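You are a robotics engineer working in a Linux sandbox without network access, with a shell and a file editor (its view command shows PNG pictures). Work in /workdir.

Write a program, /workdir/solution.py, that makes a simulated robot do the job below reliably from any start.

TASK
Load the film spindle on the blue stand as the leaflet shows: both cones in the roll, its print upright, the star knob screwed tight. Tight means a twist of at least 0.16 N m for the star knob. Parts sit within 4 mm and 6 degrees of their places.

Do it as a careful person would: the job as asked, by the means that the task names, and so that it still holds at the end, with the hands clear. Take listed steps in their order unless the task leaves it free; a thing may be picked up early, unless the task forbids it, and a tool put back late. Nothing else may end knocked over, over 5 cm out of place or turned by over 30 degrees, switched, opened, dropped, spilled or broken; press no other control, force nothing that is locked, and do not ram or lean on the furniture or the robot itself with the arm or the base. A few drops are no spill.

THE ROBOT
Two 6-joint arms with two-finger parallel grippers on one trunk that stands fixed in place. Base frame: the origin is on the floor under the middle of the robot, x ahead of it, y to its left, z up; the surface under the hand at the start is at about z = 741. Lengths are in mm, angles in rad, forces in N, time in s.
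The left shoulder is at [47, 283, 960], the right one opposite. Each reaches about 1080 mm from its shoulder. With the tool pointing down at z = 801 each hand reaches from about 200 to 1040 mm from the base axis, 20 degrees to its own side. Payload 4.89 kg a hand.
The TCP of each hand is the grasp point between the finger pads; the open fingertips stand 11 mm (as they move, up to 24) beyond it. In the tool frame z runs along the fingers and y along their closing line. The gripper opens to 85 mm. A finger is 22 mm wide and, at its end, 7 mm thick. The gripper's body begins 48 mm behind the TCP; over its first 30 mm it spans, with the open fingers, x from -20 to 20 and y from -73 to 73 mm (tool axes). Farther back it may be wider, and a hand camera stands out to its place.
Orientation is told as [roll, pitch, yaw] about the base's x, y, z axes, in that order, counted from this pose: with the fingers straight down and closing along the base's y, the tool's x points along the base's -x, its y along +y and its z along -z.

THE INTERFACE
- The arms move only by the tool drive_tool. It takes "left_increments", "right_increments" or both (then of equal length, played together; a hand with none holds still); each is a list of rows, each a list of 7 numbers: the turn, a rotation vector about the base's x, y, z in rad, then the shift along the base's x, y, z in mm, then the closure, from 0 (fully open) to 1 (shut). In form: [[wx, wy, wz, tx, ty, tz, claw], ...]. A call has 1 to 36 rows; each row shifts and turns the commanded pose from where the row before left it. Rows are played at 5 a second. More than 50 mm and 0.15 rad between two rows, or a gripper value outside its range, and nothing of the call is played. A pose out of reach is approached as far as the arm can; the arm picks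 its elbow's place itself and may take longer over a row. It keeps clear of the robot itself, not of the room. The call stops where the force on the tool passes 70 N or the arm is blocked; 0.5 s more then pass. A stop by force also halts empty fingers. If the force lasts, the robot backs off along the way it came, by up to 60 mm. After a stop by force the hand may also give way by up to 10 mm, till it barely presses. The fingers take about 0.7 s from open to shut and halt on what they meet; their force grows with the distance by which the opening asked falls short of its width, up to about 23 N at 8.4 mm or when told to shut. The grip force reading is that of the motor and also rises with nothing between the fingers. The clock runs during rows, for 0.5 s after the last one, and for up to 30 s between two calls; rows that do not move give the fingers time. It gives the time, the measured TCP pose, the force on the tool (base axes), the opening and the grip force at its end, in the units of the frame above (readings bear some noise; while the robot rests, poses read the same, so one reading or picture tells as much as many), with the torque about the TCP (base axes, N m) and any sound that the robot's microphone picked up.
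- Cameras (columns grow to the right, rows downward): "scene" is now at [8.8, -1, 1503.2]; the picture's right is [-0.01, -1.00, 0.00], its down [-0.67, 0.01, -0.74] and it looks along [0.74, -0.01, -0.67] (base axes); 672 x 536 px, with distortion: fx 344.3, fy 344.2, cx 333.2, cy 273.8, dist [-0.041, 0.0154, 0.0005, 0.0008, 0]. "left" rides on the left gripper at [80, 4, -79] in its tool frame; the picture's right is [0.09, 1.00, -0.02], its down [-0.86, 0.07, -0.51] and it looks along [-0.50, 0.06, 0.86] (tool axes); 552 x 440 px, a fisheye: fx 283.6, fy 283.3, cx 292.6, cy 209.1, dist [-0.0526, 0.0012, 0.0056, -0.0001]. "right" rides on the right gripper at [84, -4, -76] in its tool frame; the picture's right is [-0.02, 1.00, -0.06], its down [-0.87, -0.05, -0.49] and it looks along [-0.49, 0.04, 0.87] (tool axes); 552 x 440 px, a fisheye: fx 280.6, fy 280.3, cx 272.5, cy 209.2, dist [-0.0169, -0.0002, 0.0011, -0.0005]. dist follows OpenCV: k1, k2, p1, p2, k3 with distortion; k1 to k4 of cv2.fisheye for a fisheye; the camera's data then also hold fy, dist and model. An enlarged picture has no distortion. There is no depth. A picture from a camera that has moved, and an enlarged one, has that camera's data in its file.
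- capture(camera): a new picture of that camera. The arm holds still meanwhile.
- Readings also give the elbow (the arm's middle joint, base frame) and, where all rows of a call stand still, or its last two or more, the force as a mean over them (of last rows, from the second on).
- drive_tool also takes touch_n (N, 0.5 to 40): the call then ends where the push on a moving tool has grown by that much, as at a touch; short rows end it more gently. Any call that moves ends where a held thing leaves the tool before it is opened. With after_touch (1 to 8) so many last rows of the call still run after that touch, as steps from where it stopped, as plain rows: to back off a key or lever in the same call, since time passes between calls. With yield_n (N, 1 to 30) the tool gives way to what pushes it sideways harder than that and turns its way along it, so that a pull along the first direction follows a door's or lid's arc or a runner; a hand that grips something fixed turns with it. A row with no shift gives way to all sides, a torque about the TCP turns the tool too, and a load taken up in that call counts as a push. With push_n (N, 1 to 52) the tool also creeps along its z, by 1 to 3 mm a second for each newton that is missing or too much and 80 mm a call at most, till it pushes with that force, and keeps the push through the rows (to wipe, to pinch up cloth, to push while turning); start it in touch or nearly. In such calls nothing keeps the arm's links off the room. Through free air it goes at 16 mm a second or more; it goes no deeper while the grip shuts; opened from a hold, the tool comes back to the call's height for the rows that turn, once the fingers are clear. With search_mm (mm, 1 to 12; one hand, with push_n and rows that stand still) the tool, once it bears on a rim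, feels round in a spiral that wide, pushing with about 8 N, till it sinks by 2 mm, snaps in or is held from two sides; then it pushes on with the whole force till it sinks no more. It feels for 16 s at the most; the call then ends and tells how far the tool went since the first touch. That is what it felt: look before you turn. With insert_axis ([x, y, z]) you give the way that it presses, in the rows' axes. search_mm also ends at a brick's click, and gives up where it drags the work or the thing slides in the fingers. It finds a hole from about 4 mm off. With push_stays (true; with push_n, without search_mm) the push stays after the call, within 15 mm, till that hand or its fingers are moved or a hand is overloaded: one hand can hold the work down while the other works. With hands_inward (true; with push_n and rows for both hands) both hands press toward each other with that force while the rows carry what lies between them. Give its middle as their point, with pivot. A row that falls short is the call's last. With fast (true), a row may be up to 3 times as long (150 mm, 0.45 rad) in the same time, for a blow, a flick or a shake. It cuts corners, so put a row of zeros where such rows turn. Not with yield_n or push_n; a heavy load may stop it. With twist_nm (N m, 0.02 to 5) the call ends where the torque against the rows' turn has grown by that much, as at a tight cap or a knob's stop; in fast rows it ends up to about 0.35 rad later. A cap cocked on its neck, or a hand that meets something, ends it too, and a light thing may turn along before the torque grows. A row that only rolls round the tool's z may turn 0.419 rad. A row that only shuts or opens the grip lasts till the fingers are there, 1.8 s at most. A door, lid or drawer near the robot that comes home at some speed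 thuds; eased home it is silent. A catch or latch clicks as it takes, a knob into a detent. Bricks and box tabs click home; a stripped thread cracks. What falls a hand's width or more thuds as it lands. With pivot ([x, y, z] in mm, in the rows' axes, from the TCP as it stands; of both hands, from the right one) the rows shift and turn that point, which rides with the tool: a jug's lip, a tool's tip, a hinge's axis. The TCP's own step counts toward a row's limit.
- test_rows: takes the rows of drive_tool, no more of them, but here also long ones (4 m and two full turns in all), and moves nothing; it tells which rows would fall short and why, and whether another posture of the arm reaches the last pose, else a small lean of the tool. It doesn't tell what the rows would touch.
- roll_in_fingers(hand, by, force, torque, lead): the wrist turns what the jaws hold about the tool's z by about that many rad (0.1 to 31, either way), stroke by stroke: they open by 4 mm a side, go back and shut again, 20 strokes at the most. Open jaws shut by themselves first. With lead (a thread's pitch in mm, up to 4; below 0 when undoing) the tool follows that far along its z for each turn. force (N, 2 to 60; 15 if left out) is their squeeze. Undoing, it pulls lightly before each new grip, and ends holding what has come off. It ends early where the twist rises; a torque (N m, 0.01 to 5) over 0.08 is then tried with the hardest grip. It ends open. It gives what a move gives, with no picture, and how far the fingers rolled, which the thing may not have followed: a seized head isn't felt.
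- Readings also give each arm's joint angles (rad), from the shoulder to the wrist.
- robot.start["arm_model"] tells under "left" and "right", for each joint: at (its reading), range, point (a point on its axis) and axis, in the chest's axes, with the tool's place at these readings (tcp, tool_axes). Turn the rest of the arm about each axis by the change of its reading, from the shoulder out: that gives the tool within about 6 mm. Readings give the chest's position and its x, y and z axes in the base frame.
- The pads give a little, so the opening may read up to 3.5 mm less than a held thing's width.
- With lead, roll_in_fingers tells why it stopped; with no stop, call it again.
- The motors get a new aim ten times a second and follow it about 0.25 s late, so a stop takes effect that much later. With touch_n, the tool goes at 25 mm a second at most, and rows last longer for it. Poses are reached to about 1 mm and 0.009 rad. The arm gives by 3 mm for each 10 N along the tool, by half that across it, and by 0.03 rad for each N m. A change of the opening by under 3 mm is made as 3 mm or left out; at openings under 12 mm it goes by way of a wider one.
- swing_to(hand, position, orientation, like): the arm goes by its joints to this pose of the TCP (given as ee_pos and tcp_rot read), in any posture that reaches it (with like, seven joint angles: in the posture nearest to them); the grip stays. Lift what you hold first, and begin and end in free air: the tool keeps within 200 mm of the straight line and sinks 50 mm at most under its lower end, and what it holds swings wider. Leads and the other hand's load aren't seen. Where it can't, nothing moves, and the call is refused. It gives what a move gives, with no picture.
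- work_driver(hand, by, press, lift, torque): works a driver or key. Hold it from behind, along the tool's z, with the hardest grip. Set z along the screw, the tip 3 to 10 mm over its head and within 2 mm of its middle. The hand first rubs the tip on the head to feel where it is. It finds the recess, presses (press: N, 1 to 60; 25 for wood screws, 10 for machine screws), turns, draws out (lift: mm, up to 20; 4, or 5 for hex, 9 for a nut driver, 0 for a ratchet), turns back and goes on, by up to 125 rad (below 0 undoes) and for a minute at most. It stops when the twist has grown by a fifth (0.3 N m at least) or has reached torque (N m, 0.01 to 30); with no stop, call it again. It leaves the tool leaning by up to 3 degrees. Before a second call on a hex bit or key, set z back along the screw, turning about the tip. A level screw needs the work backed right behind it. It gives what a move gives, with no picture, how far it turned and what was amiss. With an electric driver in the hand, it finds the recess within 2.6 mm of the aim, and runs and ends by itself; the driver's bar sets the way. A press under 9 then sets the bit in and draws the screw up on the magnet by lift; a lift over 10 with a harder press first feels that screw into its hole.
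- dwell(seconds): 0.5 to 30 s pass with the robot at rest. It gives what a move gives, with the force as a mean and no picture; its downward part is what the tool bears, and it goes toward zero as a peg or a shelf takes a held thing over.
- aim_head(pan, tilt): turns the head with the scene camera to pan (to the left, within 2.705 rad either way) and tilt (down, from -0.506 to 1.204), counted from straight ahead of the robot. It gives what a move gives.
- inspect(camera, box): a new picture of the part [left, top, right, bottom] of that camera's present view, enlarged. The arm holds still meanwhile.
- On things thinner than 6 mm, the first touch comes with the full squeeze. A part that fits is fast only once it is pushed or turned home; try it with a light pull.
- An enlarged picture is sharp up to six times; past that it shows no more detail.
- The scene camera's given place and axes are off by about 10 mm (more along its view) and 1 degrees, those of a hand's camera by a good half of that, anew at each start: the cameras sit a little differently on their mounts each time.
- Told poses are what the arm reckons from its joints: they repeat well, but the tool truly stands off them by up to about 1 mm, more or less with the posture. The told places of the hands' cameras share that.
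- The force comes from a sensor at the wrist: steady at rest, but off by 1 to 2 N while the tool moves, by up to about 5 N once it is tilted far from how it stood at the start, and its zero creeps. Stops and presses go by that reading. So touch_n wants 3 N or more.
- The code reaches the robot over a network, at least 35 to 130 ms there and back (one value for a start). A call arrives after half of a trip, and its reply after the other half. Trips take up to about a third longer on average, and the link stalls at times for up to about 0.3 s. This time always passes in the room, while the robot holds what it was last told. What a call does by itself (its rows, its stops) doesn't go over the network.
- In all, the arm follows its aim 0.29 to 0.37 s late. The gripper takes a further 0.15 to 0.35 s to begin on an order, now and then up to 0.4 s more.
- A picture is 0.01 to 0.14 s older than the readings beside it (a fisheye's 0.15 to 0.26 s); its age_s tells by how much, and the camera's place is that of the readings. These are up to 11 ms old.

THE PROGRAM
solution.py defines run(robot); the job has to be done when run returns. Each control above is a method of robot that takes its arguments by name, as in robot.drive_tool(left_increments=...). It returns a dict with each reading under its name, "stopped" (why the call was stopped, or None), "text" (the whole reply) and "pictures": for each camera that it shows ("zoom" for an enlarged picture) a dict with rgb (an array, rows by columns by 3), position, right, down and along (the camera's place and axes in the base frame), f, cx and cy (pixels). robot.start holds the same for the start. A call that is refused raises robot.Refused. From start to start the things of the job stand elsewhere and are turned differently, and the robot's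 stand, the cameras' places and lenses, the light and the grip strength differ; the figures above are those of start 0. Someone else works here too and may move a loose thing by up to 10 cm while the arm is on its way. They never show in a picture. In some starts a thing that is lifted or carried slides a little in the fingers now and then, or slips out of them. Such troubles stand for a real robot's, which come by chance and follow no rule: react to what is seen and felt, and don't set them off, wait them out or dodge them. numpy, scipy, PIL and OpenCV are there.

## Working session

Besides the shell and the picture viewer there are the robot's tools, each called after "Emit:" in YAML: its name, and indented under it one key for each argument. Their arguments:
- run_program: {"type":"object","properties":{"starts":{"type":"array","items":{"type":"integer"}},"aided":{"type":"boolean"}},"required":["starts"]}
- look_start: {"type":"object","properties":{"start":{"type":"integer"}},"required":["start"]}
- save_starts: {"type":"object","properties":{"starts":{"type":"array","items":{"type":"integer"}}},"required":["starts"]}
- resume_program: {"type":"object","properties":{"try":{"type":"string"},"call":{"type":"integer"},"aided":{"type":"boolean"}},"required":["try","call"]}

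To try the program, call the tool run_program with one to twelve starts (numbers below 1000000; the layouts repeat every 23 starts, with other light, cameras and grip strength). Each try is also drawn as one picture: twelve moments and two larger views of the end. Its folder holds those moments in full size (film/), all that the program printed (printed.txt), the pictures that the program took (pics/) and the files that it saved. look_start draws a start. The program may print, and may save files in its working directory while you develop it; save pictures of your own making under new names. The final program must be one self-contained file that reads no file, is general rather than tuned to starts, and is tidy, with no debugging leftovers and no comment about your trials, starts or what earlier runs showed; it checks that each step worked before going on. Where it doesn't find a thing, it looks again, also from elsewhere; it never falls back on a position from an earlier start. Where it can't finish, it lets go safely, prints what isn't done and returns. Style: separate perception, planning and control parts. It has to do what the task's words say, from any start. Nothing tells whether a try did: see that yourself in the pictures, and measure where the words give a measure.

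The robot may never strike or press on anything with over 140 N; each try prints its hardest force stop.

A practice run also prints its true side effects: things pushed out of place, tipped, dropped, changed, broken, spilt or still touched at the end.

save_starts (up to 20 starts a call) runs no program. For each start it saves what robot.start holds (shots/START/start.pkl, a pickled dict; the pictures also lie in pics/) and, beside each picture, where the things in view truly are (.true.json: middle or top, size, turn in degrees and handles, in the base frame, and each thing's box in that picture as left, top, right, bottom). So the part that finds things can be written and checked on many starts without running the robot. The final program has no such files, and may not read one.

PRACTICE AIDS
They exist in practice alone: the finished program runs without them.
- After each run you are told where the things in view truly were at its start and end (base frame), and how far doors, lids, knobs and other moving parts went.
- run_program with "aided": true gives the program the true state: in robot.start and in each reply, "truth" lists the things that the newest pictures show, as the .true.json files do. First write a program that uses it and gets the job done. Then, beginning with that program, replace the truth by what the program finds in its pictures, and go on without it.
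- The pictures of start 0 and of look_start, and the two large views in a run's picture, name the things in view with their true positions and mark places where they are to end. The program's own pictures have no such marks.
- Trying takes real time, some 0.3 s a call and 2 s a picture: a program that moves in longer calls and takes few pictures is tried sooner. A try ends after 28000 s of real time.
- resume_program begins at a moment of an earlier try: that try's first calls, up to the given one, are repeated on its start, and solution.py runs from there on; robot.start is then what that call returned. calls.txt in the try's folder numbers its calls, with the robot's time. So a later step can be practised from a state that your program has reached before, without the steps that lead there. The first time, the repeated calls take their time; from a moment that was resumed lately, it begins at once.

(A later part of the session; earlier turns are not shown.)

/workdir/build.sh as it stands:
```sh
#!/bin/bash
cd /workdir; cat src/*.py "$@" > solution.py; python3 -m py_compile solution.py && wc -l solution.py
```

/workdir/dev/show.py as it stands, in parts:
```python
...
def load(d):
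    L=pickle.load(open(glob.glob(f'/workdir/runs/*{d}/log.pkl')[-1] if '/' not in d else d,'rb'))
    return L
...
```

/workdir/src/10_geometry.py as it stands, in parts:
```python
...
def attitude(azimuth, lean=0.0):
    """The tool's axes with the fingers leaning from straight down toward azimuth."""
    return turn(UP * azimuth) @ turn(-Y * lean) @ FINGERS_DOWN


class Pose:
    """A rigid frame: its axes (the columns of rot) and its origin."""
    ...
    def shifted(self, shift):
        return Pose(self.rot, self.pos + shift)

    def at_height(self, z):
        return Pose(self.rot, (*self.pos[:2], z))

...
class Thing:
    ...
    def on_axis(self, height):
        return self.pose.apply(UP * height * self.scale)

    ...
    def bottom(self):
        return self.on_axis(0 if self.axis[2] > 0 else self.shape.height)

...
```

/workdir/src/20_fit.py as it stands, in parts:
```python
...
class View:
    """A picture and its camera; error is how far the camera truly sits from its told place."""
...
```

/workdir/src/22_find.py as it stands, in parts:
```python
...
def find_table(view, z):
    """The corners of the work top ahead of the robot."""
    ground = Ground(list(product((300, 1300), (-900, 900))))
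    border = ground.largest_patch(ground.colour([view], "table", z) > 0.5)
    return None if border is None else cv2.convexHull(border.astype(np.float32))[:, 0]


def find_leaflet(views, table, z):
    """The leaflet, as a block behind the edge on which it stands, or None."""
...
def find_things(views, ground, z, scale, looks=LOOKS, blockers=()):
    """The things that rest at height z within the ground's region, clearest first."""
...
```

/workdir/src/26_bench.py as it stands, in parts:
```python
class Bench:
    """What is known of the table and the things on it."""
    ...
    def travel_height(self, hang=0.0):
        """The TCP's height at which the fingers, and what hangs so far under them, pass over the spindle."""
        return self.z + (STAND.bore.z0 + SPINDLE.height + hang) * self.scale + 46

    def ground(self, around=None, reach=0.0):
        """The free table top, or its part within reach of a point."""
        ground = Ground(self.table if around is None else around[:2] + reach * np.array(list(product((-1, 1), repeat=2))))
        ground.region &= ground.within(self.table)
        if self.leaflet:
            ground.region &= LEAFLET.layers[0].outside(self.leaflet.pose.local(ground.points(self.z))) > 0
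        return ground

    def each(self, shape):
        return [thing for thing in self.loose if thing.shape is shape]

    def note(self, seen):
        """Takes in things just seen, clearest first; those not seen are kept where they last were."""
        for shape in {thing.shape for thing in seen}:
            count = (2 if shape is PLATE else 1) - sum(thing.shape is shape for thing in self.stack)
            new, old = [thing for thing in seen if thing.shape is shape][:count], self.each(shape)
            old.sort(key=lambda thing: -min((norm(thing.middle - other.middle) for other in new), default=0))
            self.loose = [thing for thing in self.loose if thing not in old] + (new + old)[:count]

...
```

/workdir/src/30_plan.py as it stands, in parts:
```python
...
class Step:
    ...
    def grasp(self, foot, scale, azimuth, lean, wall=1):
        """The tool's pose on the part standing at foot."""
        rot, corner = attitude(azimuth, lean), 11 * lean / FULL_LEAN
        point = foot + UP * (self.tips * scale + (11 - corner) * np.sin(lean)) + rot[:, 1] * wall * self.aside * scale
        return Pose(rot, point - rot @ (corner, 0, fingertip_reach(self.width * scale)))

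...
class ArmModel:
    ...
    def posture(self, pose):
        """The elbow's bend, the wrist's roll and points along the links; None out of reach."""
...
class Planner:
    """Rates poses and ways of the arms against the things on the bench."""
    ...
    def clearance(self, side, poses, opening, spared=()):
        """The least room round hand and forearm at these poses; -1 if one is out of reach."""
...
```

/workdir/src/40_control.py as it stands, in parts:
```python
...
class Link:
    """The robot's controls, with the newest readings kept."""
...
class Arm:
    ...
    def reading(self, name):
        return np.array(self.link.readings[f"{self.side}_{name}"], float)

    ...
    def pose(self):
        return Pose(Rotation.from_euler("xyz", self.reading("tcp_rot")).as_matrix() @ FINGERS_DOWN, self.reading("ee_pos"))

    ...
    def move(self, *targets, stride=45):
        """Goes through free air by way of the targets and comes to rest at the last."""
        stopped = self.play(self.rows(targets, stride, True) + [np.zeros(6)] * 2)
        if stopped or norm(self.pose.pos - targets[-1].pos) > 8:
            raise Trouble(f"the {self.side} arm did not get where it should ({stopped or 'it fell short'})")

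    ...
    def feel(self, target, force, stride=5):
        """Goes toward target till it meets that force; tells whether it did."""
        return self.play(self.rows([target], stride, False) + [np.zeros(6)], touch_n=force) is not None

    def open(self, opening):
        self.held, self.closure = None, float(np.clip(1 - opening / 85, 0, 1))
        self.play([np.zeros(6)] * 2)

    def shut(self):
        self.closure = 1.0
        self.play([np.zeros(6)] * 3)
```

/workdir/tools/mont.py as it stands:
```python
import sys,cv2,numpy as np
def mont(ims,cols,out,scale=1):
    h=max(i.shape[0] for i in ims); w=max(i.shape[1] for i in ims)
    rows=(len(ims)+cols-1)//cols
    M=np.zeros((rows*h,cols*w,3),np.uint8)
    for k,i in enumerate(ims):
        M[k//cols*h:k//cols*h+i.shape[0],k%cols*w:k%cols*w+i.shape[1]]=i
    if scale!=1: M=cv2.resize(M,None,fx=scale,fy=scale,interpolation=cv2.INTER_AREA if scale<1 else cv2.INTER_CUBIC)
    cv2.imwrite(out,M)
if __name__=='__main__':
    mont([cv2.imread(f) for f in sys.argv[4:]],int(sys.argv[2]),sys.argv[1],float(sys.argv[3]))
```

```bash
cd /workdir && cat > dev/t9.py <<'E'
from lib import *
def setup(n):
    f=glob.glob(f'/workdir/runs/01[45]_start{n}/log.pkl')[0]
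    L=pickle.load(open(f,'rb')); V=[View(l['pic']) for l in L]
    st=pickle.load(open(f'/workdir/shots/{n}/start.pkl','rb'))
    b=Bench(); b.table=find_table(V[0],741); b.leaflet=find_leaflet(V[1:],b.table,741)
    T=find_things(V[1:],b.ground(),741,1.0); b.note([t for t in T if t.shape is not STAND]); b.stand=[t for t in T if t.shape is STAND][0]
    return b,Planner(st,b),V
if __name__=='__main__':
  ims=[]
  for n in (1,4,17,9,14,7):
    b,P,V=setup(n); print(n,'stand',b.stand.bottom,'leaflet',b.leaflet.bottom-270*b.leaflet.pose.rot[:,0],round(b.leaflet.yaw/DEG),[(t.shape.name[-5:],t.bottom[:2].round().tolist()) for t in b.loose])
    s=STEPS[0] if n==14 else STEPS[-1]; t=b.each(s.shape)[0]
    if n!=14: b.loose=[t]+b.each(HOLDER)
    for h in P.arms:
        for nm,foot in(('src',t.bottom),('goal',b.stand.on_axis(s.seat))):
            out=[]
            for az in range(-90,91,15):
                g=s.grasp(foot,1,az*DEG,s.leans[0]); hi=g.at_height(b.travel_height(s.tips)); p=P.arms[h].posture(g); q=P.arms[h].posture(hi)
                out.append(f"{p.bend if p else 0:.1f}/{q.bend if q else 0:.1f}/{P.clearance(h,[g],s.opening,[t]):.0f}")
            print('  ',h,nm,*out)
    ims.append(cv2.resize(V[0].picture['rgb'][120:380,100:600,::-1],None,fx=1.28,fy=1.28))
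  mont(ims,3,'/workdir/my/m1.png')
E
python3 dev/t9.py
```

```text
1 stand [856.     9.71 741.  ] leaflet [1052.02  152.    741.  ] 5 [(' roll', [945.0, -169.0]), (' disc', [925.0, 329.0]), (' knob', [675.0, -51.0]), ('ulley', [747.0, -116.0]), ('indle', [881.0, 167.0]), ('older', [881.0, 167.0]), ('plate', [762.0, -319.0]), ('plate', [712.0, 262.0])]
   left src 1.2/1.0/55 1.2/1.0/55 1.2/1.0/55 1.2/1.0/55 1.2/1.0/55 1.2/1.0/55 1.2/1.0/55 1.2/1.0/55 1.2/1.0/55 1.2/1.0/55 1.2/1.0/55 1.2/1.0/55 1.2/1.0/55
   left goal 0.0/0.0/-1 0.0/0.0/-1 0.0/0.0/-1 0.0/0.0/-1 0.0/0.0/-1 0.0/0.0/-1 0.0/0.0/-1 0.0/0.0/-1 0.0/0.0/-1 0.0/0.0/-1 0.0/0.0/-1 0.0/0.0/-1 0.0/0.0/-1
   right src 1.5/1.2/55 1.5/1.2/55 1.5/1.2/55 1.5/1.2/55 1.5/1.2/55 1.5/1.2/55 1.5/1.2/55 1.5/1.2/55 1.5/1.2/55 1.5/1.2/55 1.5/1.2/55 1.5/1.2/55 1.5/1.2/55
   right goal 0.0/0.0/-1 0.0/0.0/-1 0.0/0.0/-1 0.0/0.0/-1 0.0/0.0/-1 0.0/0.0/-1 0.0/0.0/-1 0.0/0.0/-1 0.0/0.0/-1 0.0/0.0/-1 0.0/0.0/-1 0.0/0.0/-1 0.0/0.0/-1
4 stand [846.13 -11.64 741.  ] leaflet [1076.36  -68.    741.  ] 2 [(' roll', [888.0, -252.0]), (' disc', [731.0, 186.0]), (' knob', [683.0, -234.0]), ('ulley', [682.0, 22.0]), ('indle', [899.0, 172.0]), ('older', [899.0, 172.0]), ('plate', [750.0, -361.0]), ('plate', [718.0, 328.0])]
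   left src 0.5/0.0/55 0.5/0.0/55 0.5/0.0/55 0.5/0.0/55 0.5/0.0/55 0.5/0.0/55 0.5/0.0/55 0.5/0.0/55 0.5/0.0/55 0.5/0.0/55 0.5/0.0/55 0.5/0.0/55 0.5/0.0/55
   left goal 0.0/0.0/-1 0.0/0.0/-1 0.0/0.0/-1 0.0/0.0/-1 0.0/0.0/-1 0.0/0.0/-1 0.0/0.0/-1 0.0/0.0/-1 0.0/0.0/-1 0.0/0.0/-1 0.0/0.0/-1 0.0/0.0/-1 0.0/0.0/-1
   right src 1.7/1.5/55 1.7/1.5/55 1.7/1.5/55 1.7/1.5/55 1.7/1.5/55 1.7/1.5/55 1.7/1.5/55 1.7/1.5/55 1.7/1.5/55 1.7/1.5/55 1.7/1.5/55 1.7/1.5/55 1.7/1.5/55
   right goal 0.0/0.0/-1 0.0/0.0/-1 0.0/0.0/-1 0.0/0.0/-1 0.0/0.0/-1 0.0/0.0/-1 0.0/0.0/-1 0.0/0.0/-1 0.0/0.0/-1 0.0/0.0/-1 0.0/0.0/-1 0.0/0.0/-1 0.0/0.0/-1
17 stand [790.35 -29.42 741.  ] leaflet [1034.01  -43.    741.  ] 6 [(' roll', [893.0, -339.0]), (' disc', [585.0, -19.0]), (' knob', [923.0, -140.0]), ('ulley', [691.0, 104.0]), ('indle', [932.0, 119.0]), ('older', [932.0, 119.0]), ('plate', [700.0, -329.0]), ('plate', [649.0, 277.0])]
   left src 0.0/0.0/-1 0.0/0.0/-1 0.0/0.0/-1 0.0/0.0/-1 0.0/0.0/-1 0.0/0.0/-1 0.0/0.0/-1 0.0/0.0/-1 0.0/0.0/-1 0.0/0.0/-1 0.0/0.0/-1 0.0/0.0/-1 0.0/0.0/-1
   left goal 0.5/0.4/55 0.5/0.4/55 0.5/0.4/55 0.5/0.4/55 0.5/0.4/55 0.5/0.4/55 0.5/0.4/55 0.5/0.4/55 0.5/0.4/55 0.5/0.4/55 0.5/0.4/55 0.5/0.4/55 0.5/0.4/55
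   right src 0.4/0.0/41 0.4/0.0/46 0.4/0.0/54 0.4/0.0/55 0.4/0.0/55 0.4/0.0/55 0.4/0.0/55 0.4/0.0/50 0.4/0.0/44 0.4/0.0/41 0.4/0.0/41 0.4/0.0/40 0.4/0.0/41
   right goal 0.7/0.7/55 0.7/0.7/55 0.7/0.7/55 0.7/0.7/55 0.7/0.7/55 0.7/0.7/55 0.7/0.7/55 0.7/0.7/55 0.7/0.7/55 0.7/0.7/55 0.7/0.7/55 0.7/0.7/55 0.7/0.7/55
9 stand [854.2  -55.26 741.  ] leaflet [1091.68  -27.    741.  ] 5 [(' roll', [969.0, -256.0]), (' disc', [879.0, 110.0]), (' knob', [720.0, -202.0]), ('ulley', [792.0, -208.0]), ('indle', [777.0, 175.0]), ('older', [777.0, 175.0]), ('plate', [757.0, -329.0]), ('plate', [833.0, 341.0])]
   left src 0.4/0.0/55 0.4/0.0/55 0.4/0.0/55 0.4/0.0/55 0.4/0.0/55 0.4/0.0/55 0.4/0.0/55 0.4/0.0/55 0.4/0.0/55 0.4/0.0/55 0.4/0.0/55 0.4/0.0/55 0.4/0.0/55
   left goal 0.0/0.0/-1 0.0/0.0/-1 0.0/0.0/-1 0.0/0.0/-1 0.0/0.0/-1 0.0/0.0/-1 0.0/0.0/-1 0.0/0.0/-1 0.0/0.0/-1 0.0/0.0/-1 0.0/0.0/-1 0.0/0.0/-1 0.0/0.0/-1
   right src 1.5/1.3/55 1.5/1.3/55 1.5/1.3/55 1.5/1.3/55 1.5/1.3/55 1.5/1.3/55 1.5/1.3/55 1.5/1.3/55 1.5/1.3/55 1.5/1.3/55 1.5/1.3/55 1.5/1.3/55 1.5/1.3/55
   right goal 0.4/0.0/55 0.4/0.0/55 0.4/0.0/55 0.4/0.0/55 0.4/0.0/55 0.4/0.0/55 0.4/0.0/55 0.4/0.0/55 0.4/0.0/55 0.4/0.0/55 0.4/0.0/55 0.4/0.0/55 0.4/0.0/55
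14 stand [ 773.77 -145.34  741.  ] leaflet [1090.05 -210.    741.  ] -3 [(' roll', [946.0, -443.0]), (' disc', [932.0, -180.0]), (' knob', [829.0, -356.0]), ('ulley', [875.0, -12.0]), ('indle', [1016.0, -16.0]), ('older', [1016.0, -17.0]), ('plate', [669.0, -474.0]), ('plate', [824.0, 249.0])]
   left src 0.0/0.0/-1 0.0/0.0/-1 0.0/0.0/-1 0.3/0.0/55 0.4/0.0/55 0.4/0.0/55 0.0/0.0/-1 0.0/0.0/-1 0.0/0.0/-1 0.0/0.0/-1 0.0/0.0/-1 0.0/0.0/-1 0.0/0.0/-1
   left goal 1.0/0.7/55 1.2/0.9/55 1.2/1.0/55 1.3/1.0/55 1.3/1.0/55 1.2/1.0/55 1.1/0.8/55 1.0/0.6/55 0.7/0.0/55 0.4/0.0/55 0.0/0.0/-1 0.0/0.0/-1 0.0/0.0/-1
   right src 0.0/0.0/-1 0.0/0.0/-1 0.0/0.0/-1 0.0/0.0/-1 0.0/0.0/-1 0.0/0.0/-1 0.4/0.0/55 0.6/0.0/55 0.6/0.0/55 0.5/0.0/55 0.2/0.0/55 0.0/0.0/-1 0.0/0.0/-1
   right goal 0.8/0.0/55 1.1/0.6/55 1.3/1.0/55 1.5/1.2/55 1.6/1.3/55 1.7/1.5/55 1.8/1.5/55 1.8/1.6/55 1.8/1.6/55 1.8/1.5/55 1.7/1.4/55 1.6/1.3/55 1.4/1.1/55
7 stand [831.88 -56.25 741.  ] leaflet [1082.47   -3.    741.  ] -7 [(' roll', [946.0, -252.0]), (' disc', [922.0, 211.0]), (' knob', [659.0, -210.0]), ('ulley', [795.0, -197.0]), ('indle', [967.0, 68.0]), ('older', [967.0, 68.0]), ('plate', [749.0, -397.0]), ('plate', [750.0, 196.0])]
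   left src 0.7/0.2/55 0.7/0.2/55 0.7/0.2/55 0.7/0.2/55 0.7/0.2/55 0.7/0.2/55 0.7/0.2/55 0.7/0.2/55 0.7/0.2/55 0.7/0.2/55 0.7/0.2/55 0.7/0.2/55 0.7/0.2/55
   left goal 0.0/0.0/-1 0.0/0.0/-1 0.0/0.0/-1 0.0/0.0/-1 0.0/0.0/-1 0.0/0.0/-1 0.0/0.0/-1 0.0/0.0/-1 0.0/0.0/-1 0.0/0.0/-1 0.0/0.0/-1 0.0/0.0/-1 0.0/0.0/-1
   right src 1.8/1.5/55 1.8/1.5/55 1.8/1.5/55 1.8/1.5/55 1.8/1.5/55 1.8/1.5/55 1.8/1.5/55 1.8/1.5/55 1.8/1.5/55 1.8/1.5/55 1.8/1.5/55 1.8/1.5/55 1.8/1.5/55
   right goal 0.6/0.4/55 0.6/0.4/55 0.6/0.4/55 0.6/0.4/55 0.6/0.4/55 0.6/0.4/55 0.6/0.4/55 0.6/0.4/55 0.6/0.4/55 0.6/0.4/55 0.6/0.4/55 0.6/0.4/55 0.6/0.4/55
```

View /workdir/my/m1.png

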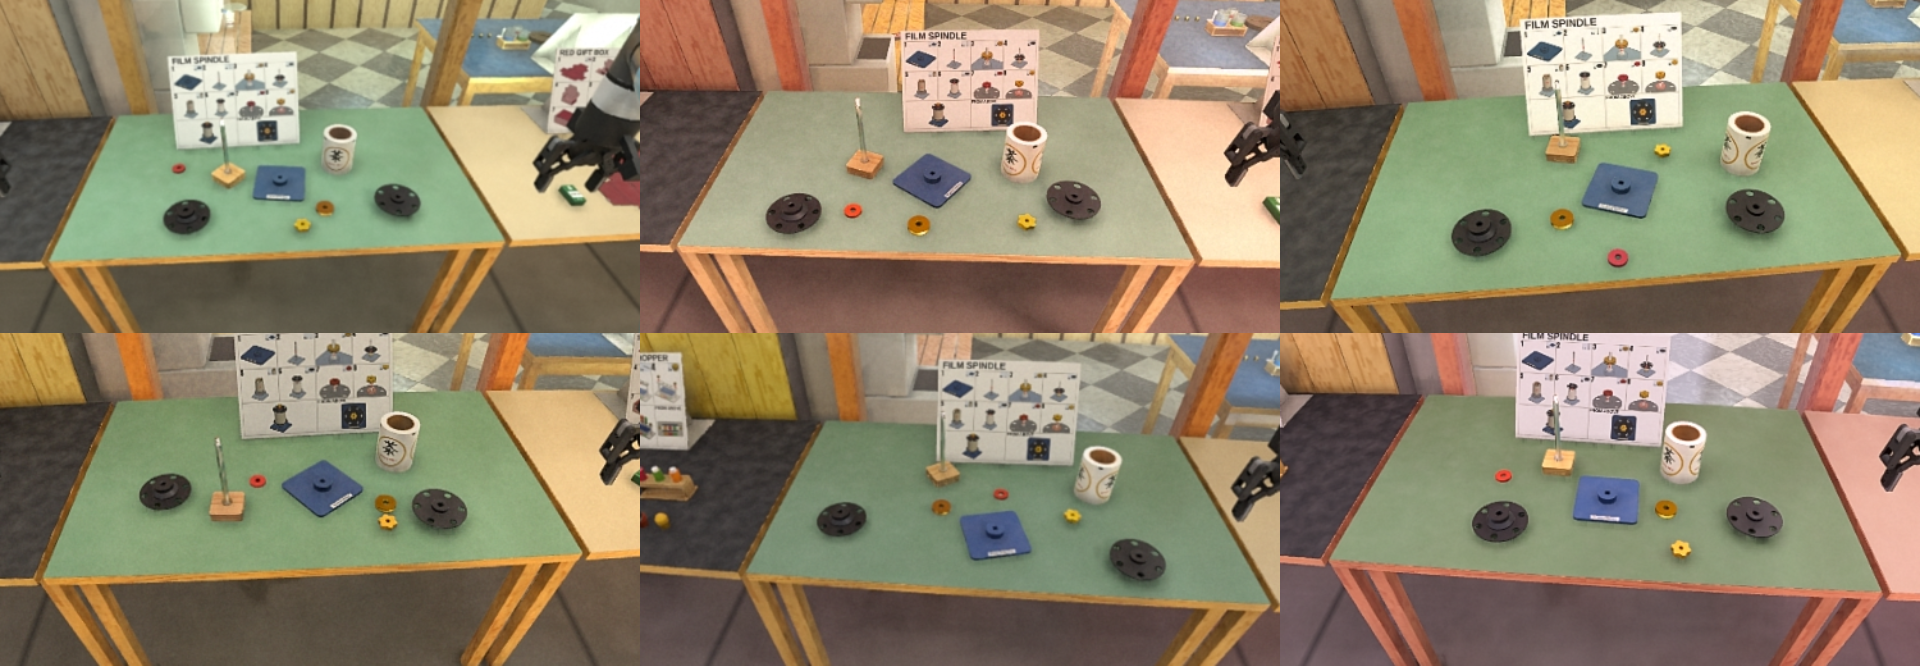

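```bash
cd /workdir && for r in 011 012 013; do echo == $r; sed -n '/^def run/,$p' runs/${r}_start52/solution.py | cut -c1-220 | head -30; grep -v "^   TEXT" runs/${r}_start52/printed.txt | sed -e 's/ g=[0-9.]*//' -e 's/stop=None//' -e "s/'//g" | cut -c1-190 | head -44; done
```

```text
== 011
def run(robot):
    b=Bot(robot); Z=741; S=np.array([735,-22,741.])
    try:
        h='right'
        b.claw[h]=1
        for name,c,w,zg,seat,tilt in (('plate',[694,-397],42,28,159,180),('disc',[701,-210],42,1,196,None),('knob',[619,-198],37,8,None,None)):
            az=d(20) if name!='knob' else d(-6)
            R=attitude(az,0); g=corner_tcp([*c,Z+zg],R,w)
            if name!='plate':
                b.move(h,g+UP*250,R,claw=claw(w+25));b.move(h,g+UP*50,R); go(b,h,g,R,step=15,touch_n=5); b.grip(h,1.0); truth(b,name,tilt)
                b.move(h,g+UP*30,R,step=10,hold=3)
                if b.move(h,g+UP*240,R,hold=3)['stopped']: return
            if b.last['right_grip_width']<10: return
            g=corner_tcp(S+UP*zg,R,w)
            b.move(h,g+UP*240,R); go(b,h,g+UP*222,R); truth(b,name,tilt); truth(b,'spindle')
            zoom(b,h,S+UP*220,45,name+'_over')
            if seat is None: break
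            b.move(h,g+UP*(seat-5),R,step=3,touch_n=6); truth(b,name,tilt)
            if b.pose(h)[0][2]>g[2]+seat+4: return
            b.grip(h,claw(w+18)); truth(b,name,tilt)
            b.move(h,b.pose(h)[0]+UP*60,R)
        az=d(-40); a=np.array([np.cos(az),np.sin(az),0])
        b.move('left',S+UP*190-a*110,attitude(az,d(50)),hold=2); zoom(b,'left',S+UP*215,35,'side')
    finally: b.save()
[156.8]  ->[ 735.  -22. 1031.] right p=[735.3, -21.7, 1030.6] r=[0.004, 0.0, 0.344] F=[0.2, -0.1, -1.0] T=[0.03, 0.01, 0.01] w=38.0  {}
[158.1]  ->[ 735.  -22. 1013.] right p=[735.3, -21.8, 1013.2] r=[0.004, 0.0, 0.344] F=[-0.5, 0.4, -0.9] T=[-0.04, -0.06, 0.0] w=38.0  {}
   TRUTH {name: side plate, centre: [736.0, -22.0, 981.0], yaw: -88.0, tilt: 180, foot_top_z: [962.0, 1000.0]}
   TRUTH {name: spindle, centre: [735.0, -22.0, 854.0], yaw: -57.0, tilt: 0, foot_top_z: [750.0, 957.0]}
[163.8]  ->[735. -22. 945.] right p=[735.3, -22.5, 948.3] r=[0.0, 0.001, 0.344] F=[-0.7, -0.4, 1.2] T=[-0.13, 0.01, 0.01] w=38.0 stop=stopped in row 23 (right hand): the force on the tool ch
   TRUTH {name: side plate, centre: [736.0, -22.0, 916.0], yaw: -88.0, tilt: 180, foot_top_z: [897.0, 935.0]}
[165.6] grip 0.2941176470588235 right p=[735.3, -22.5, 948.4] r=[0.0, 0.001, 0.344] F=[-0.2, 0.3, 0.2] T=[-0.04, -0.02, 0.0] w=60.4  {}
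   TRUTH {name: side plate, centre: [735.0, -22.0, 916.0], yaw: -88.0, tilt: 180, foot_top_z: [898.0, 935.0]}
[166.8]  ->[ 735.3  -22.5 1008.4] right p=[735.1, -22.4, 1008.4] r=[0.0, 0.0, 0.344] F=[-0.1, 0.2, -0.5] T=[-0.01, -0.01, -0.01] w=60.4  {}
[168.6]  ->[ 701. -210. 1014.] right p=[700.9, -210.0, 1014.0] r=[0.002, 0.0, 0.344] F=[0.2, 0.3, -0.2] T=[-0.03, 0.04, 0.02] w=67.6  {}
[170.3]  ->[ 701. -210.  814.] right p=[700.9, -210.1, 814.1] r=[0.0, 0.0, 0.344] F=[0.0, 0.1, 0.3] T=[0.0, -0.02, 0.03] w=67.6  {}
[173.4]  ->[ 701. -210.  764.] right p=[700.6, -210.3, 764.3] r=[0.0, 0.0, 0.344] F=[-0.3, 0.1, 0.4] T=[0.01, -0.02, 0.03] w=67.6  {}
[175.3] grip 1.0 right p=[700.7, -210.3, 764.5] r=[0.0, 0.0, 0.344] F=[0.0, 0.2, 3.3] T=[-0.08, 0.02, 0.02] w=41.6  {}
   TRUTH {name: red brake disc, centre: [701.0, -210.0, 745.0], yaw: -157.0, tilt: 0, foot_top_z: [741.0, 749.0]}
[177.3]  ->[ 701. -210.  794.] right p=[700.5, -210.3, 793.8] r=[0.0, 0.0, 0.344] F=[-0.4, 0.1, -0.4] T=[-0.01, -0.05, -0.01] w=41.6  {}
[179.8]  ->[ 701. -210. 1004.] right p=[700.5, -210.0, 1004.1] r=[0.0, 0.001, 0.344] F=[-0.3, 0.2, -0.7] T=[-0.03, -0.04, 0.0] w=41.6  {}
[181.5]  ->[ 735.  -22. 1004.] right p=[734.3, -21.7, 1003.6] r=[0.0, 0.001, 0.344] F=[-0.5, -0.4, -0.2] T=[0.04, -0.08, 0.01] w=41.6  {}
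[182.8]  ->[735. -22. 986.] right p=[734.4, -21.7, 985.6] r=[0.0, 0.001, 0.344] F=[-0.2, -0.1, 0.3] T=[0.04, -0.03, 0.01] w=41.6  {}
   TRUTH {name: red brake disc, centre: [735.0, -22.0, 966.0], yaw: -157.0, tilt: 0, foot_top_z: [962.0, 970.0]}
   TRUTH {name: spindle, centre: [735.0, -22.0, 854.0], yaw: -57.0, tilt: 0, foot_top_z: [750.0, 957.0]}
[186.3]  ->[735. -22. 955.] right p=[734.7, -21.8, 958.3] r=[0.0, 0.0, 0.344] F=[-0.1, 0.1, 0.5] T=[-0.01, -0.04, 0.01] w=41.6 stop=stopped in row 11 (right hand): the force on the tool chan
   TRUTH {name: red brake disc, centre: [735.0, -22.0, 939.0], yaw: -157.0, tilt: 0, foot_top_z: [935.0, 942.0]}
[188.1] grip 0.2941176470588235 right p=[734.7, -21.8, 958.3] r=[0.0, 0.0, 0.344] F=[-0.4, 0.0, 0.3] T=[-0.01, -0.06, 0.01] w=60.8  {}
   TRUTH {name: red brake disc, centre: [735.0, -22.0, 939.0], yaw: -157.0, tilt: 0, foot_top_z: [935.0, 942.0]}
[189.3]  ->[ 734.7  -21.8 1018.3] right p=[734.6, -21.7, 1018.2] r=[0.0, 0.0, 0.344] F=[-0.2, 0.3, -0.4] T=[-0.03, -0.01, 0.0] w=60.8  {}
[191.2]  ->[ 619.  -198.  1021.6] right p=[618.5, -198.7, 1021.4] r=[0.005, 0.002, -0.105] F=[-0.3, 0.1, -0.2] T=[-0.01, -0.01, 0.0] w=60.8  {}
[192.9]  ->[ 619.  -198.   821.6] right p=[618.6, -198.1, 821.4] r=[0.002, 0.0, -0.112] F=[-0.1, 0.5, 0.5] T=[-0.08, -0.02, 0.0] w=60.4  {}
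[196.0]  ->[ 619.  -198.   771.6] right p=[619.1, -198.1, 771.7] r=[0.002, -0.002, -0.112] F=[-0.1, 0.4, 0.5] T=[-0.05, -0.01, 0.01] w=60.4  {}
[198.3] grip 1.0 right p=[619.1, -198.1, 771.7] r=[0.002, -0.002, -0.112] F=[0.0, 0.2, 0.3] T=[-0.02, 0.02, 0.01] w=0.0  {}
   TRUTH {name: star knob, centre: [637.0, -135.0, 751.0], yaw: 173.0, tilt: 0, foot_top_z: [741.0, 762.0]}
[200.3]  ->[ 619.  -198.   801.6] right p=[618.4, -198.0, 801.0] r=[0.002, -0.002, -0.112] F=[-0.4, 0.1, -0.4] T=[-0.02, -0.06, -0.02] w=0.0  {}
[202.8]  ->[ 619.  -198.  1011.6] right p=[618.6, -198.1, 1011.6] r=[0.002, -0.002, -0.112] F=[-0.4, -0.1, -0.6] T=[0.01, -0.04, 0.02] w=0.0  {}
== 012
def run(robot):
    b=Bot(robot); Z=741; S=np.array([735,-22,741.])
    try:
        h='right'; w=41; zg=9
        for n in ('plate','disc'): truth(b,n)
        t=truth(b,'knob')[0]
        R=attitude(d(-6),0)
        if b.last['right_grip_width']<10:
            g=corner_tcp([*t['centre'][:2],Z+zg],R,w)
            b.move(h,g+UP*50,R,claw=claw(w+25)); go(b,h,g,R,step=15,touch_n=5); b.grip(h,1.0)
            b.move(h,g+UP*30,R,step=10,hold=3)
            if b.move(h,g+UP*240,R,hold=3)['stopped']: return
        b.claw[h]=1
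        if b.last['right_grip_width']<10: return
        g=corner_tcp(S+UP*zg,R,w)
        b.move(h,g+UP*240,R); go(b,h,g+UP*222,R); truth(b,'knob')
        az=d(-40); a=np.array([np.cos(az),np.sin(az),0])
        b.move('left',S+UP*225-a*170,attitude(az,d(50)),hold=2); zoom(b,'left',S+UP*215,30,'side')
        b.move(h,g+UP*200,R,step=1.5,touch_n=4); truth(b,'knob'); zoom(b,'left',S+UP*215,30,'touch')
        for i in range(2):
            b.last=robot.drive_tool(right_increments=[[0,0,-0.14,0,0,0,1]]*8,push_n=5,twist_nm=0.3); b.show(h,'turn'); txt(b.last); truth(b,'knob'); zoom(b,'left',S+UP*215,30,'turn')
        for i in range(6):
            b.last=robot.roll_in_fingers(hand=h,by=15,lead=1.5,torque=0.25); b.show(h,'roll'); print(b.last['stopped']); txt(b.last); truth(b,'knob');truth(b,'spindle');truth(b,'stand'); zoom(b,'left',S+UP*215,30,'roll')
    finally: b.save()
   TRUTH {name: side plate, centre: [735.0, -22.0, 803.0], yaw: -35.0, tilt: 0, foot_top_z: [785.0, 822.0]}
   TRUTH {name: side plate, centre: [735.0, -22.0, 916.0], yaw: -84.0, tilt: 180, foot_top_z: [898.0, 935.0]}
   TRUTH {name: red brake disc, centre: [735.0, -22.0, 939.0], yaw: -157.0, tilt: 0, foot_top_z: [935.0, 942.0]}
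   TRUTH {name: star knob, centre: [639.0, -132.0, 751.0], yaw: 173.0, tilt: 0, foot_top_z: [741.0, 762.0]}
[208.9]  ->[ 639.  -132.   822.1] right p=[638.9, -131.2, 822.2] r=[-0.007, -0.005, -0.11] F=[-0.4, -0.4, 0.8] T=[0.08, -0.05, 0.02] w=65.6  {}
[212.1]  ->[ 639.  -132.   772.1] right p=[638.9, -131.5, 772.2] r=[-0.005, -0.007, -0.11] F=[-0.3, 0.1, 0.1] T=[0.0, -0.03, 0.03] w=65.6  {}
[213.9] grip 1.0 right p=[639.0, -131.4, 772.4] r=[-0.005, -0.007, -0.11] F=[-0.1, 0.0, 0.2] T=[0.0, -0.01, 0.02] w=41.2  {}
[215.9]  ->[ 639.  -132.   802.1] right p=[638.9, -131.7, 802.0] r=[-0.005, -0.007, -0.11] F=[-0.2, -0.1, -0.7] T=[0.02, -0.02, 0.0] w=41.2  {}
[218.4]  ->[ 639.  -132.  1012.1] right p=[639.0, -131.6, 1011.8] r=[-0.005, -0.007, -0.11] F=[-0.5, 0.0, -0.5] T=[0.01, -0.05, 0.0] w=41.2  {}
[219.9]  ->[ 735.   -22.  1012.1] right p=[735.2, -21.3, 1012.3] r=[-0.005, -0.005, -0.11] F=[-0.4, -0.5, -0.3] T=[0.08, -0.05, 0.02] w=41.2  {}
[221.2]  ->[735.  -22.  994.1] right p=[735.1, -21.9, 994.6] r=[-0.005, -0.007, -0.11] F=[-0.2, 0.1, 0.1] T=[-0.01, -0.02, 0.02] w=41.2  {}
   TRUTH {name: star knob, centre: [735.0, -22.0, 974.0], yaw: 169.0, tilt: 0, foot_top_z: [963.0, 984.0]}
[223.9]  ->[604.8  87.3 966. ] left p=[604.2, 87.7, 966.3] r=[0.003, -0.873, -0.698] F=[-0.8, -1.1, 0.1] T=[0.09, -0.05, 0.15] w=85.2  {}
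[226.5]  ->[735.  -22.  972.1] right p=[735.2, -21.9, 983.2] r=[-0.005, -0.007, -0.11] F=[-0.4, 0.2, 0.7] T=[-0.03, -0.06, 0.01] w=41.2 stop=stopped in row 10 (right hand): the force on the 
   TRUTH {name: star knob, centre: [735.0, -22.0, 962.0], yaw: 169.0, tilt: 0, foot_top_z: [952.0, 973.0]}
[229.0] turn right p=[735.0, -21.9, 982.9] r=[-0.005, -0.007, -1.227] F=[-0.8, -0.2, 4.0] T=[0.03, -0.03, 0.05] w=41.2  {}
   TRUTH {name: star knob, centre: [735.0, -22.0, 962.0], yaw: 105.0, tilt: 0, foot_top_z: [952.0, 973.0]}
[231.5] turn right p=[734.9, -21.4, 982.4] r=[-0.005, -0.005, -2.347] F=[-0.2, -0.4, 5.9] T=[0.01, 0.01, 0.04] w=41.2  {}
   TRUTH {name: star knob, centre: [735.0, -21.0, 962.0], yaw: 40.0, tilt: 0, foot_top_z: [951.0, 972.0]}
[295.9] roll right p=[735.7, -21.7, 980.4] r=[-0.009, 0.012, -1.637] F=[-0.5, -0.2, 0.0] T=[0.02, -0.06, 0.01] w=61.2  {fingers rolled: 14.992, strokes: 6}
None
   TRUTH {name: star knob, centre: [735.0, -22.0, 959.0], yaw: -98.0, tilt: 0, foot_top_z: [948.0, 969.0]}
   TRUTH {name: spindle, centre: [735.0, -22.0, 854.0], yaw: -61.0, tilt: 0, foot_top_z: [750.0, 957.0]}
   TRUTH {name: loading stand, centre: [735.0, -22.0, 754.0], yaw: -147.0, tilt: 0, foot_top_z: [741.0, 768.0]}
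[362.3] roll right p=[736.2, -23.7, 978.4] r=[0.011, 0.016, -0.929] F=[-0.7, 0.3, -0.1] T=[-0.04, -0.08, 0.02] w=61.2  {fingers rolled: 14.992, strokes: 6}
None
   TRUTH {name: star knob, centre: [735.0, -22.0, 955.0], yaw: 123.0, tilt: 0, foot_top_z: [945.0, 966.0]}
   TRUTH {name: spindle, centre: [735.0, -22.0, 854.0], yaw: -60.0, tilt: 0, foot_top_z: [750.0, 957.0]}
   TRUTH {name: loading stand, centre: [735.0, -22.0, 754.0], yaw: -147.0, tilt: 0, foot_top_z: [741.0, 768.0]}
[401.6] roll right p=[736.2, -24.7, 977.4] r=[0.014, 0.011, -1.257] F=[-0.6, 0.1, 0.2] T=[0.0, -0.09, 0.01] w=61.2 stop=the twist at the wrist rose to the torque asked for {fingers rolled: 6
the twist at the wrist rose to the torque asked for
   TRUTH {name: star knob, centre: [735.0, -22.0, 953.0], yaw: 48.0, tilt: 0, foot_top_z: [943.0, 964.0]}
   TRUTH {name: spindle, centre: [735.0, -22.0, 854.0], yaw: -59.0, tilt: 0, foot_top_z: [750.0, 957.0]}
   TRUTH {name: loading stand, centre: [735.0, -22.0, 754.0], yaw: -147.0, tilt: 0, foot_top_z: [741.0, 768.0]}
[415.4] roll right p=[735.7, -24.9, 977.7] r=[0.01, 0.008, -1.449] F=[-0.3, -0.1, 0.2] T=[0.02, -0.01, 0.01] w=61.2 stop=the twist at the wrist rose to the torque asked for {fingers rolled: 
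the twist at the wrist rose to the torque asked for
   TRUTH {name: star knob, centre: [735.0, -22.0, 953.0], yaw: 50.0, tilt: 0, foot_top_z: [943.0, 964.0]}
   TRUTH {name: spindle, centre: [735.0, -22.0, 854.0], yaw: -57.0, tilt: 0, foot_top_z: [750.0, 957.0]}
   TRUTH {name: loading stand, centre: [735.0, -22.0, 754.0], yaw: -147.0, tilt: 0, foot_top_z: [741.0, 768.0]}
[429.1] roll right p=[735.3, -24.7, 977.7] r=[0.007, 0.007, -1.609] F=[-0.1, -0.1, 0.0] T=[0.02, -0.01, 0.01] w=59.6 stop=the twist at the wrist rose to the torque asked for {fingers rolled:
the twist at the wrist rose to the torque asked for
   TRUTH {name: star knob, centre: [735.0, -22.0, 953.0], yaw: 47.0, tilt: 0, foot_top_z: [943.0, 964.0]}
   TRUTH {name: spindle, centre: [735.0, -22.0, 854.0], yaw: -61.0, tilt: 0, foot_top_z: [750.0, 957.0]}
   TRUTH {name: loading stand, centre: [735.0, -22.0, 754.0], yaw: -147.0, tilt: 0, foot_top_z: [741.0, 768.0]}
== 013
def run(robot):
    b=Bot(robot); Z=741; S=np.array([735,-22,741.])
    try:
        h='right'; b.show(h); truth(b,'knob')
        if b.last['right_grip_width']<10: return
        def turn(a,c,lead=0,step=0.3,**kw):
            n=int(np.ceil(abs(a)/step)); z=b.pose(h)[1][:,2]
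            b.last=robot.drive_tool(right_increments=[[*(z*a/n),0,0,-lead*a/n/6.283,c]]*n+[[0]*6+[c]]*2,**kw); b.show(h,f'turn {a:.2f}'); return b.last['stopped']
        turn(2.4,1,1.5,0.2,twist_nm=0.15)
        for i in range(9):
            b.grip(h,claw(58)); turn(-d(300),claw(58),step=0.4); b.grip(h,1)
            st=turn(d(300),1,1.5,0.2,twist_nm=0.12); truth(b,'knob')
            if st: print(st); break
        b.grip(h,claw(58)); turn(-d(60),claw(58),step=0.4); b.grip(h,1)
        for i in range(14):
            turn(0.03,1); truth(b,'knob'); truth(b,'stand')
    finally: b.save()
[226.5]  right p=[735.4, -21.9, 983.2] r=[-0.005, -0.007, -0.11] F=[-0.5, 0.2, -0.7] T=[-0.02, -0.08, 0.02] w=41.2 stop=stopped in row 9 (right hand): the force on the tool changed by as muc
   TRUTH {name: star knob, centre: [735.0, -22.0, 962.0], yaw: 173.0, tilt: 0, foot_top_z: [952.0, 973.0]}
[230.4] turn 2.40 right p=[735.0, -21.3, 982.8] r=[-0.004, 0.002, -2.506] F=[-1.3, 1.0, -3.0] T=[0.23, 0.19, -0.02] w=41.2  {}
[232.1] grip 0.3176470588235294 right p=[735.4, -21.8, 983.5] r=[0.009, 0.005, -2.506] F=[-0.6, -0.2, 0.0] T=[0.03, -0.07, -0.01] w=58.0  {}
[235.9] turn -5.24 right p=[735.6, -22.0, 983.3] r=[0.003, 0.01, 2.728] F=[-0.4, 0.0, -0.2] T=[0.0, -0.06, 0.03] w=58.0  {}
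[238.3] grip 1 right p=[735.6, -22.0, 983.5] r=[0.003, 0.01, 2.728] F=[-0.3, 0.0, 0.0] T=[-0.01, -0.04, 0.03] w=41.2  {}
[244.8] turn 5.24 right p=[735.5, -21.3, 982.4] r=[0.002, -0.002, -2.509] F=[-1.3, 0.5, -0.4] T=[0.11, 0.16, 0.02] w=41.2  {}
   TRUTH {name: star knob, centre: [735.0, -22.0, 961.0], yaw: 96.0, tilt: 0, foot_top_z: [950.0, 971.0]}
[246.6] grip 0.3176470588235294 right p=[735.7, -21.4, 984.0] r=[0.007, 0.002, -2.51] F=[-0.4, 0.0, -0.4] T=[0.0, -0.06, 0.03] w=58.0  {}
[250.4] turn -5.24 right p=[735.3, -21.8, 983.4] r=[0.004, 0.012, 2.726] F=[-0.1, 0.1, -0.4] T=[0.0, -0.02, 0.0] w=58.0  {}
[252.8] grip 1 right p=[735.3, -21.9, 983.5] r=[0.004, 0.012, 2.726] F=[-0.1, -0.1, -0.2] T=[0.03, -0.01, 0.0] w=41.2  {}
[261.3] turn 5.24 right p=[734.8, -21.4, 982.5] r=[0.003, -0.005, -2.51] F=[-1.0, 0.8, -0.1] T=[0.3, 0.21, 0.02] w=41.2  {}
   TRUTH {name: star knob, centre: [734.0, -22.0, 960.0], yaw: 156.0, tilt: 0, foot_top_z: [949.0, 970.0]}
[263.3] grip 0.3176470588235294 right p=[735.0, -21.4, 983.7] r=[0.016, -0.003, -2.508] F=[-0.6, 0.0, -0.2] T=[-0.02, -0.08, 0.0] w=58.0  {}
[267.2] turn -5.24 right p=[735.2, -21.9, 983.6] r=[0.005, 0.014, 2.726] F=[-0.2, -0.1, 0.1] T=[0.03, -0.02, 0.0] w=58.0  {}
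[268.9] grip 1 right p=[735.2, -21.9, 983.8] r=[0.005, 0.014, 2.726] F=[-0.4, -0.1, -0.1] T=[0.03, -0.04, 0.0] w=41.2  {}
[277.8] turn 5.24 right p=[734.8, -21.4, 982.6] r=[0.007, 0.0, -2.506] F=[-0.9, 1.2, -0.1] T=[0.25, 0.28, 0.02] w=41.2  {}
   TRUTH {name: star knob, centre: [734.0, -22.0, 958.0], yaw: -144.0, tilt: 0, foot_top_z: [948.0, 969.0]}
[279.5] grip 0.3176470588235294 right p=[735.1, -21.8, 983.6] r=[0.019, 0.002, -2.506] F=[0.0, -0.3, 0.0] T=[0.04, 0.02, 0.04] w=58.0  {}
[283.4] turn -5.24 right p=[735.2, -21.5, 983.7] r=[0.005, 0.014, 2.73] F=[-0.2, 0.0, 0.0] T=[0.02, -0.03, 0.0] w=58.0  {}
[285.8] grip 1 right p=[735.2, -21.5, 983.9] r=[0.005, 0.014, 2.728] F=[-0.2, -0.2, 0.1] T=[0.03, -0.02, 0.0] w=41.2  {}
[293.9] turn 5.24 right p=[734.8, -21.3, 982.6] r=[0.005, 0.004, -2.508] F=[-1.3, 1.0, 0.1] T=[0.28, 0.2, 0.03] w=41.2  {}
   TRUTH {name: star knob, centre: [734.0, -22.0, 957.0], yaw: -83.0, tilt: 0, foot_top_z: [947.0, 968.0]}
[295.6] grip 0.3176470588235294 right p=[734.8, -21.5, 983.4] r=[0.017, 0.007, -2.508] F=[-0.1, 0.2, -0.1] T=[-0.04, 0.01, 0.01] w=58.0  {}
[299.5] turn -5.24 right p=[735.0, -21.7, 983.4] r=[0.0, 0.017, 2.729] F=[-0.2, -0.2, -0.1] T=[0.04, -0.03, 0.0] w=58.0  {}
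[301.4] grip 1 right p=[735.0, -21.8, 983.4] r=[0.0, 0.017, 2.729] F=[-0.1, 0.0, 0.0] T=[0.02, -0.01, 0.0] w=41.2  {}
[311.1] turn 5.24 right p=[734.8, -21.1, 982.5] r=[0.003, 0.007, -2.51] F=[-1.3, 0.8, -0.1] T=[0.3, 0.19, 0.04] w=41.2  {}
   TRUTH {name: star knob, centre: [734.0, -22.0, 956.0], yaw: -23.0, tilt: 0, foot_top_z: [945.0, 967.0]}
[312.9] grip 0.3176470588235294 right p=[735.1, -21.6, 983.6] r=[0.016, 0.011, -2.51] F=[-0.7, -0.1, 0.1] T=[-0.01, -0.1, -0.01] w=58.0  {}
[316.8] turn -5.24 right p=[735.1, -22.0, 983.8] r=[-0.003, 0.019, 2.726] F=[-0.3, -0.3, -0.1] T=[0.03, -0.03, -0.01] w=58.0  {}
[318.7] grip 1 right p=[735.2, -22.0, 984.0] r=[-0.003, 0.019, 2.726] F=[-0.5, 0.0, 0.2] T=[-0.01, -0.05, 0.0] w=41.2  {}
[327.6] turn 5.24 right p=[734.9, -21.2, 982.9] r=[0.006, 0.003, -2.508] F=[-1.1, 0.9, 0.4] T=[0.3, 0.21, 0.0] w=41.2  {}
   TRUTH {name: star knob, centre: [734.0, -22.0, 955.0], yaw: 37.0, tilt: 0, foot_top_z: [944.0, 965.0]}
[329.4] grip 0.3176470588235294 right p=[735.3, -21.7, 983.4] r=[0.017, 0.007, -2.509] F=[-0.3, -0.2, -0.1] T=[0.05, -0.04, 0.0] w=58.0  {}
[333.3] turn -5.24 right p=[735.2, -21.8, 983.0] r=[-0.002, 0.024, 2.728] F=[-0.2, -0.1, 0.0] T=[0.02, 0.01, 0.01] w=58.0  {}
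[335.2] grip 1 right p=[735.1, -21.8, 983.1] r=[-0.002, 0.024, 2.726] F=[-0.4, -0.1, 0.6] T=[0.01, -0.01, 0.02] w=41.2  {}
[342.5] turn 5.24 right p=[735.2, -21.7, 982.4] r=[0.011, 0.009, -2.51] F=[-1.0, 0.9, -0.1] T=[0.3, 0.23, 0.01] w=41.2  {}
   TRUTH {name: star knob, centre: [734.0, -22.0, 954.0], yaw: 97.0, tilt: 0, foot_top_z: [943.0, 964.0]}
[344.3] grip 0.3176470588235294 right p=[734.9, -21.3, 983.4] r=[0.023, 0.011, -2.51] F=[-0.1, -0.3, -0.3] T=[0.04, 0.0, 0.01] w=58.0  {}
[348.2] turn -5.24 right p=[735.3, -21.5, 983.2] r=[0.003, 0.028, 2.725] F=[-0.3, 0.3, -0.1] T=[-0.04, -0.03, 0.01] w=58.0  {}
[349.9] grip 1 right p=[735.3, -21.5, 983.3] r=[0.003, 0.028, 2.723] F=[-0.1, 0.0, 0.2] T=[-0.01, 0.0, 0.01] w=41.2  {}
[351.4] turn 5.24 right p=[735.1, -21.4, 983.3] r=[-0.002, 0.025, 2.194] F=[-0.1, 0.3, 0.0] T=[0.06, -0.07, -0.28] w=41.2 stop=stopped in row 5 (right hand): the torque grew by the amount as
   TRUTH {name: star knob, centre: [735.0, -22.0, 953.0], yaw: 67.0, tilt: 0, foot_top_z: [943.0, 964.0]}
stopped in row 5 (right hand): the torque grew by the amount asked; the commanded pose is now the measured one
```

```bash
cd /workdir && grep -v "^   TEXT" runs/013_start52/printed.txt | sed -e 's/ g=[0-9.]*//' -e 's/stop=None//' -e "s/'//g" -e 's/, tilt.*//' -e 's/centre: //' -e 's/   TRUTH {name://' | cut -c1-130 | tail -n +45 | paste - - - | cut -c1-240
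```

```text
[353.3] grip 0.3176470588235294 right p=[735.1, -21.4, 983.3] r=[-0.002, 0.026, 2.204] F=[-0.5, -0.1, 0.3] T=[0.02, -0.07, -0.02] 	[355.0] turn -1.05 right p=[735.1, -21.4, 983.0] r=[0.025, 0.014, -3.028] F=[0.1, -0.2, 0.3] T=[0.02, 0.04, 0
[358.1] turn 0.03 right p=[734.7, -20.4, 988.6] r=[0.023, 0.021, -3.054] F=[-0.3, -0.2, -0.2] T=[0.05, -0.03, 0.01] w=0.0  {}	 star knob, [727.0, -26.0, 953.0], yaw: 63.0	 loading stand, [735.0, -22.0, 754.0], yaw: -147.0
[359.6] turn 0.03 right p=[734.7, -20.4, 988.6] r=[0.023, 0.021, -3.089] F=[-0.5, 0.0, 0.1] T=[0.02, -0.07, 0.0] w=0.0  {}	 star knob, [727.0, -26.0, 953.0], yaw: 63.0	 loading stand, [735.0, -22.0, 754.0], yaw: -147.0
[361.1] turn 0.03 right p=[734.7, -20.4, 988.6] r=[0.023, 0.021, -3.115] F=[-0.2, -0.1, 0.1] T=[0.03, 0.0, 0.01] w=0.0  {}	 star knob, [727.0, -26.0, 953.0], yaw: 63.0	 loading stand, [735.0, -22.0, 754.0], yaw: -147.0
[362.5] turn 0.03 right p=[734.7, -20.3, 988.6] r=[0.023, 0.023, 3.138] F=[-0.5, 0.0, 0.3] T=[0.01, -0.07, -0.01] w=0.0  {}	 star knob, [727.0, -26.0, 953.0], yaw: 63.0	 loading stand, [735.0, -22.0, 754.0], yaw: -147.0
[364.0] turn 0.03 right p=[734.8, -20.4, 988.7] r=[0.023, 0.023, 3.109] F=[-0.4, 0.0, 0.1] T=[0.0, -0.05, 0.01] w=0.0  {}	 star knob, [727.0, -26.0, 953.0], yaw: 63.0	 loading stand, [735.0, -22.0, 754.0], yaw: -147.0
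[365.5] turn 0.03 right p=[734.8, -20.3, 988.8] r=[0.022, 0.022, 3.079] F=[-0.4, 0.2, 0.2] T=[-0.02, -0.04, 0.01] w=0.0  {}	 star knob, [727.0, -26.0, 953.0], yaw: 63.0	 loading stand, [735.0, -22.0, 754.0], yaw: -147.0
[367.0] turn 0.03 right p=[734.9, -20.4, 988.7] r=[0.021, 0.025, 3.047] F=[-0.3, 0.3, -0.2] T=[-0.03, -0.03, 0.02] w=0.0  {}	 star knob, [727.0, -26.0, 953.0], yaw: 63.0	 loading stand, [735.0, -22.0, 754.0], yaw: -147.0
[368.5] turn 0.03 right p=[734.9, -20.4, 988.7] r=[0.023, 0.024, 3.021] F=[-0.4, 0.3, 0.2] T=[-0.03, -0.03, 0.01] w=0.0  {}	 star knob, [727.0, -26.0, 953.0], yaw: 63.0	 loading stand, [735.0, -22.0, 754.0], yaw: -147.0
[369.9] turn 0.03 right p=[734.9, -20.4, 988.7] r=[0.02, 0.033, 2.983] F=[-0.4, 0.2, -0.1] T=[-0.02, -0.06, 0.0] w=0.0  {}	 star knob, [727.0, -26.0, 953.0], yaw: 63.0	 loading stand, [735.0, -22.0, 754.0], yaw: -147.0
[371.4] turn 0.03 right p=[734.9, -20.5, 988.8] r=[0.011, 0.029, 2.957] F=[-0.4, -0.2, -0.2] T=[0.02, -0.03, 0.02] w=0.0  {}	 star knob, [727.0, -26.0, 953.0], yaw: 63.0	 loading stand, [735.0, -22.0, 754.0], yaw: -147.0
[372.9] turn 0.03 right p=[734.9, -20.4, 988.8] r=[0.01, 0.031, 2.927] F=[-0.2, -0.1, -0.1] T=[-0.02, -0.01, -0.01] w=0.0  {}	 star knob, [727.0, -26.0, 953.0], yaw: 63.0	 loading stand, [735.0, -22.0, 754.0], yaw: -147.0
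[374.4] turn 0.03 right p=[735.0, -20.4, 988.9] r=[0.011, 0.031, 2.897] F=[-0.1, 0.0, 0.2] T=[-0.01, 0.0, 0.01] w=0.0  {}	 star knob, [727.0, -26.0, 953.0], yaw: 63.0	 loading stand, [735.0, -22.0, 754.0], yaw: -147.0
[375.9] turn 0.03 right p=[735.0, -20.4, 988.9] r=[0.011, 0.032, 2.866] F=[-0.4, 0.1, 0.1] T=[-0.01, -0.04, -0.01] w=0.0  {}	 star knob, [727.0, -26.0, 953.0], yaw: 63.0	 loading stand, [735.0, -22.0, 754.0], yaw: -147.0
[377.4] turn 0.03 right p=[735.0, -20.4, 988.9] r=[0.011, 0.031, 2.838] F=[-0.6, -0.3, 0.0] T=[0.04, -0.07, 0.01] w=0.0  {}	 star knob, [727.0, -26.0, 953.0], yaw: 63.0	 loading stand, [735.0, -22.0, 754.0], yaw: -147.0
```

```bash
cd /workdir && cat > exp/e11.py <<'E'

def run(robot):
    link=Link(robot); arm=Arm(link,'left'); R=attitude(0)
    arm.shut()
    arm.move(Pose(R,(707,120,900)),Pose(R,(707,120,739+14+24)))
    for f in (5,5,5,5):
        print(arm.feel(Pose(R,(707,arm.pose.pos[1]-30,739+14+24)),f,2),arm.pose.pos,arm.reading('ft_force'))
    arm.move(arm.pose.shifted((0,10,80)))
E
./build.sh exp/e11.py
```

```text
1292 solution.py
```

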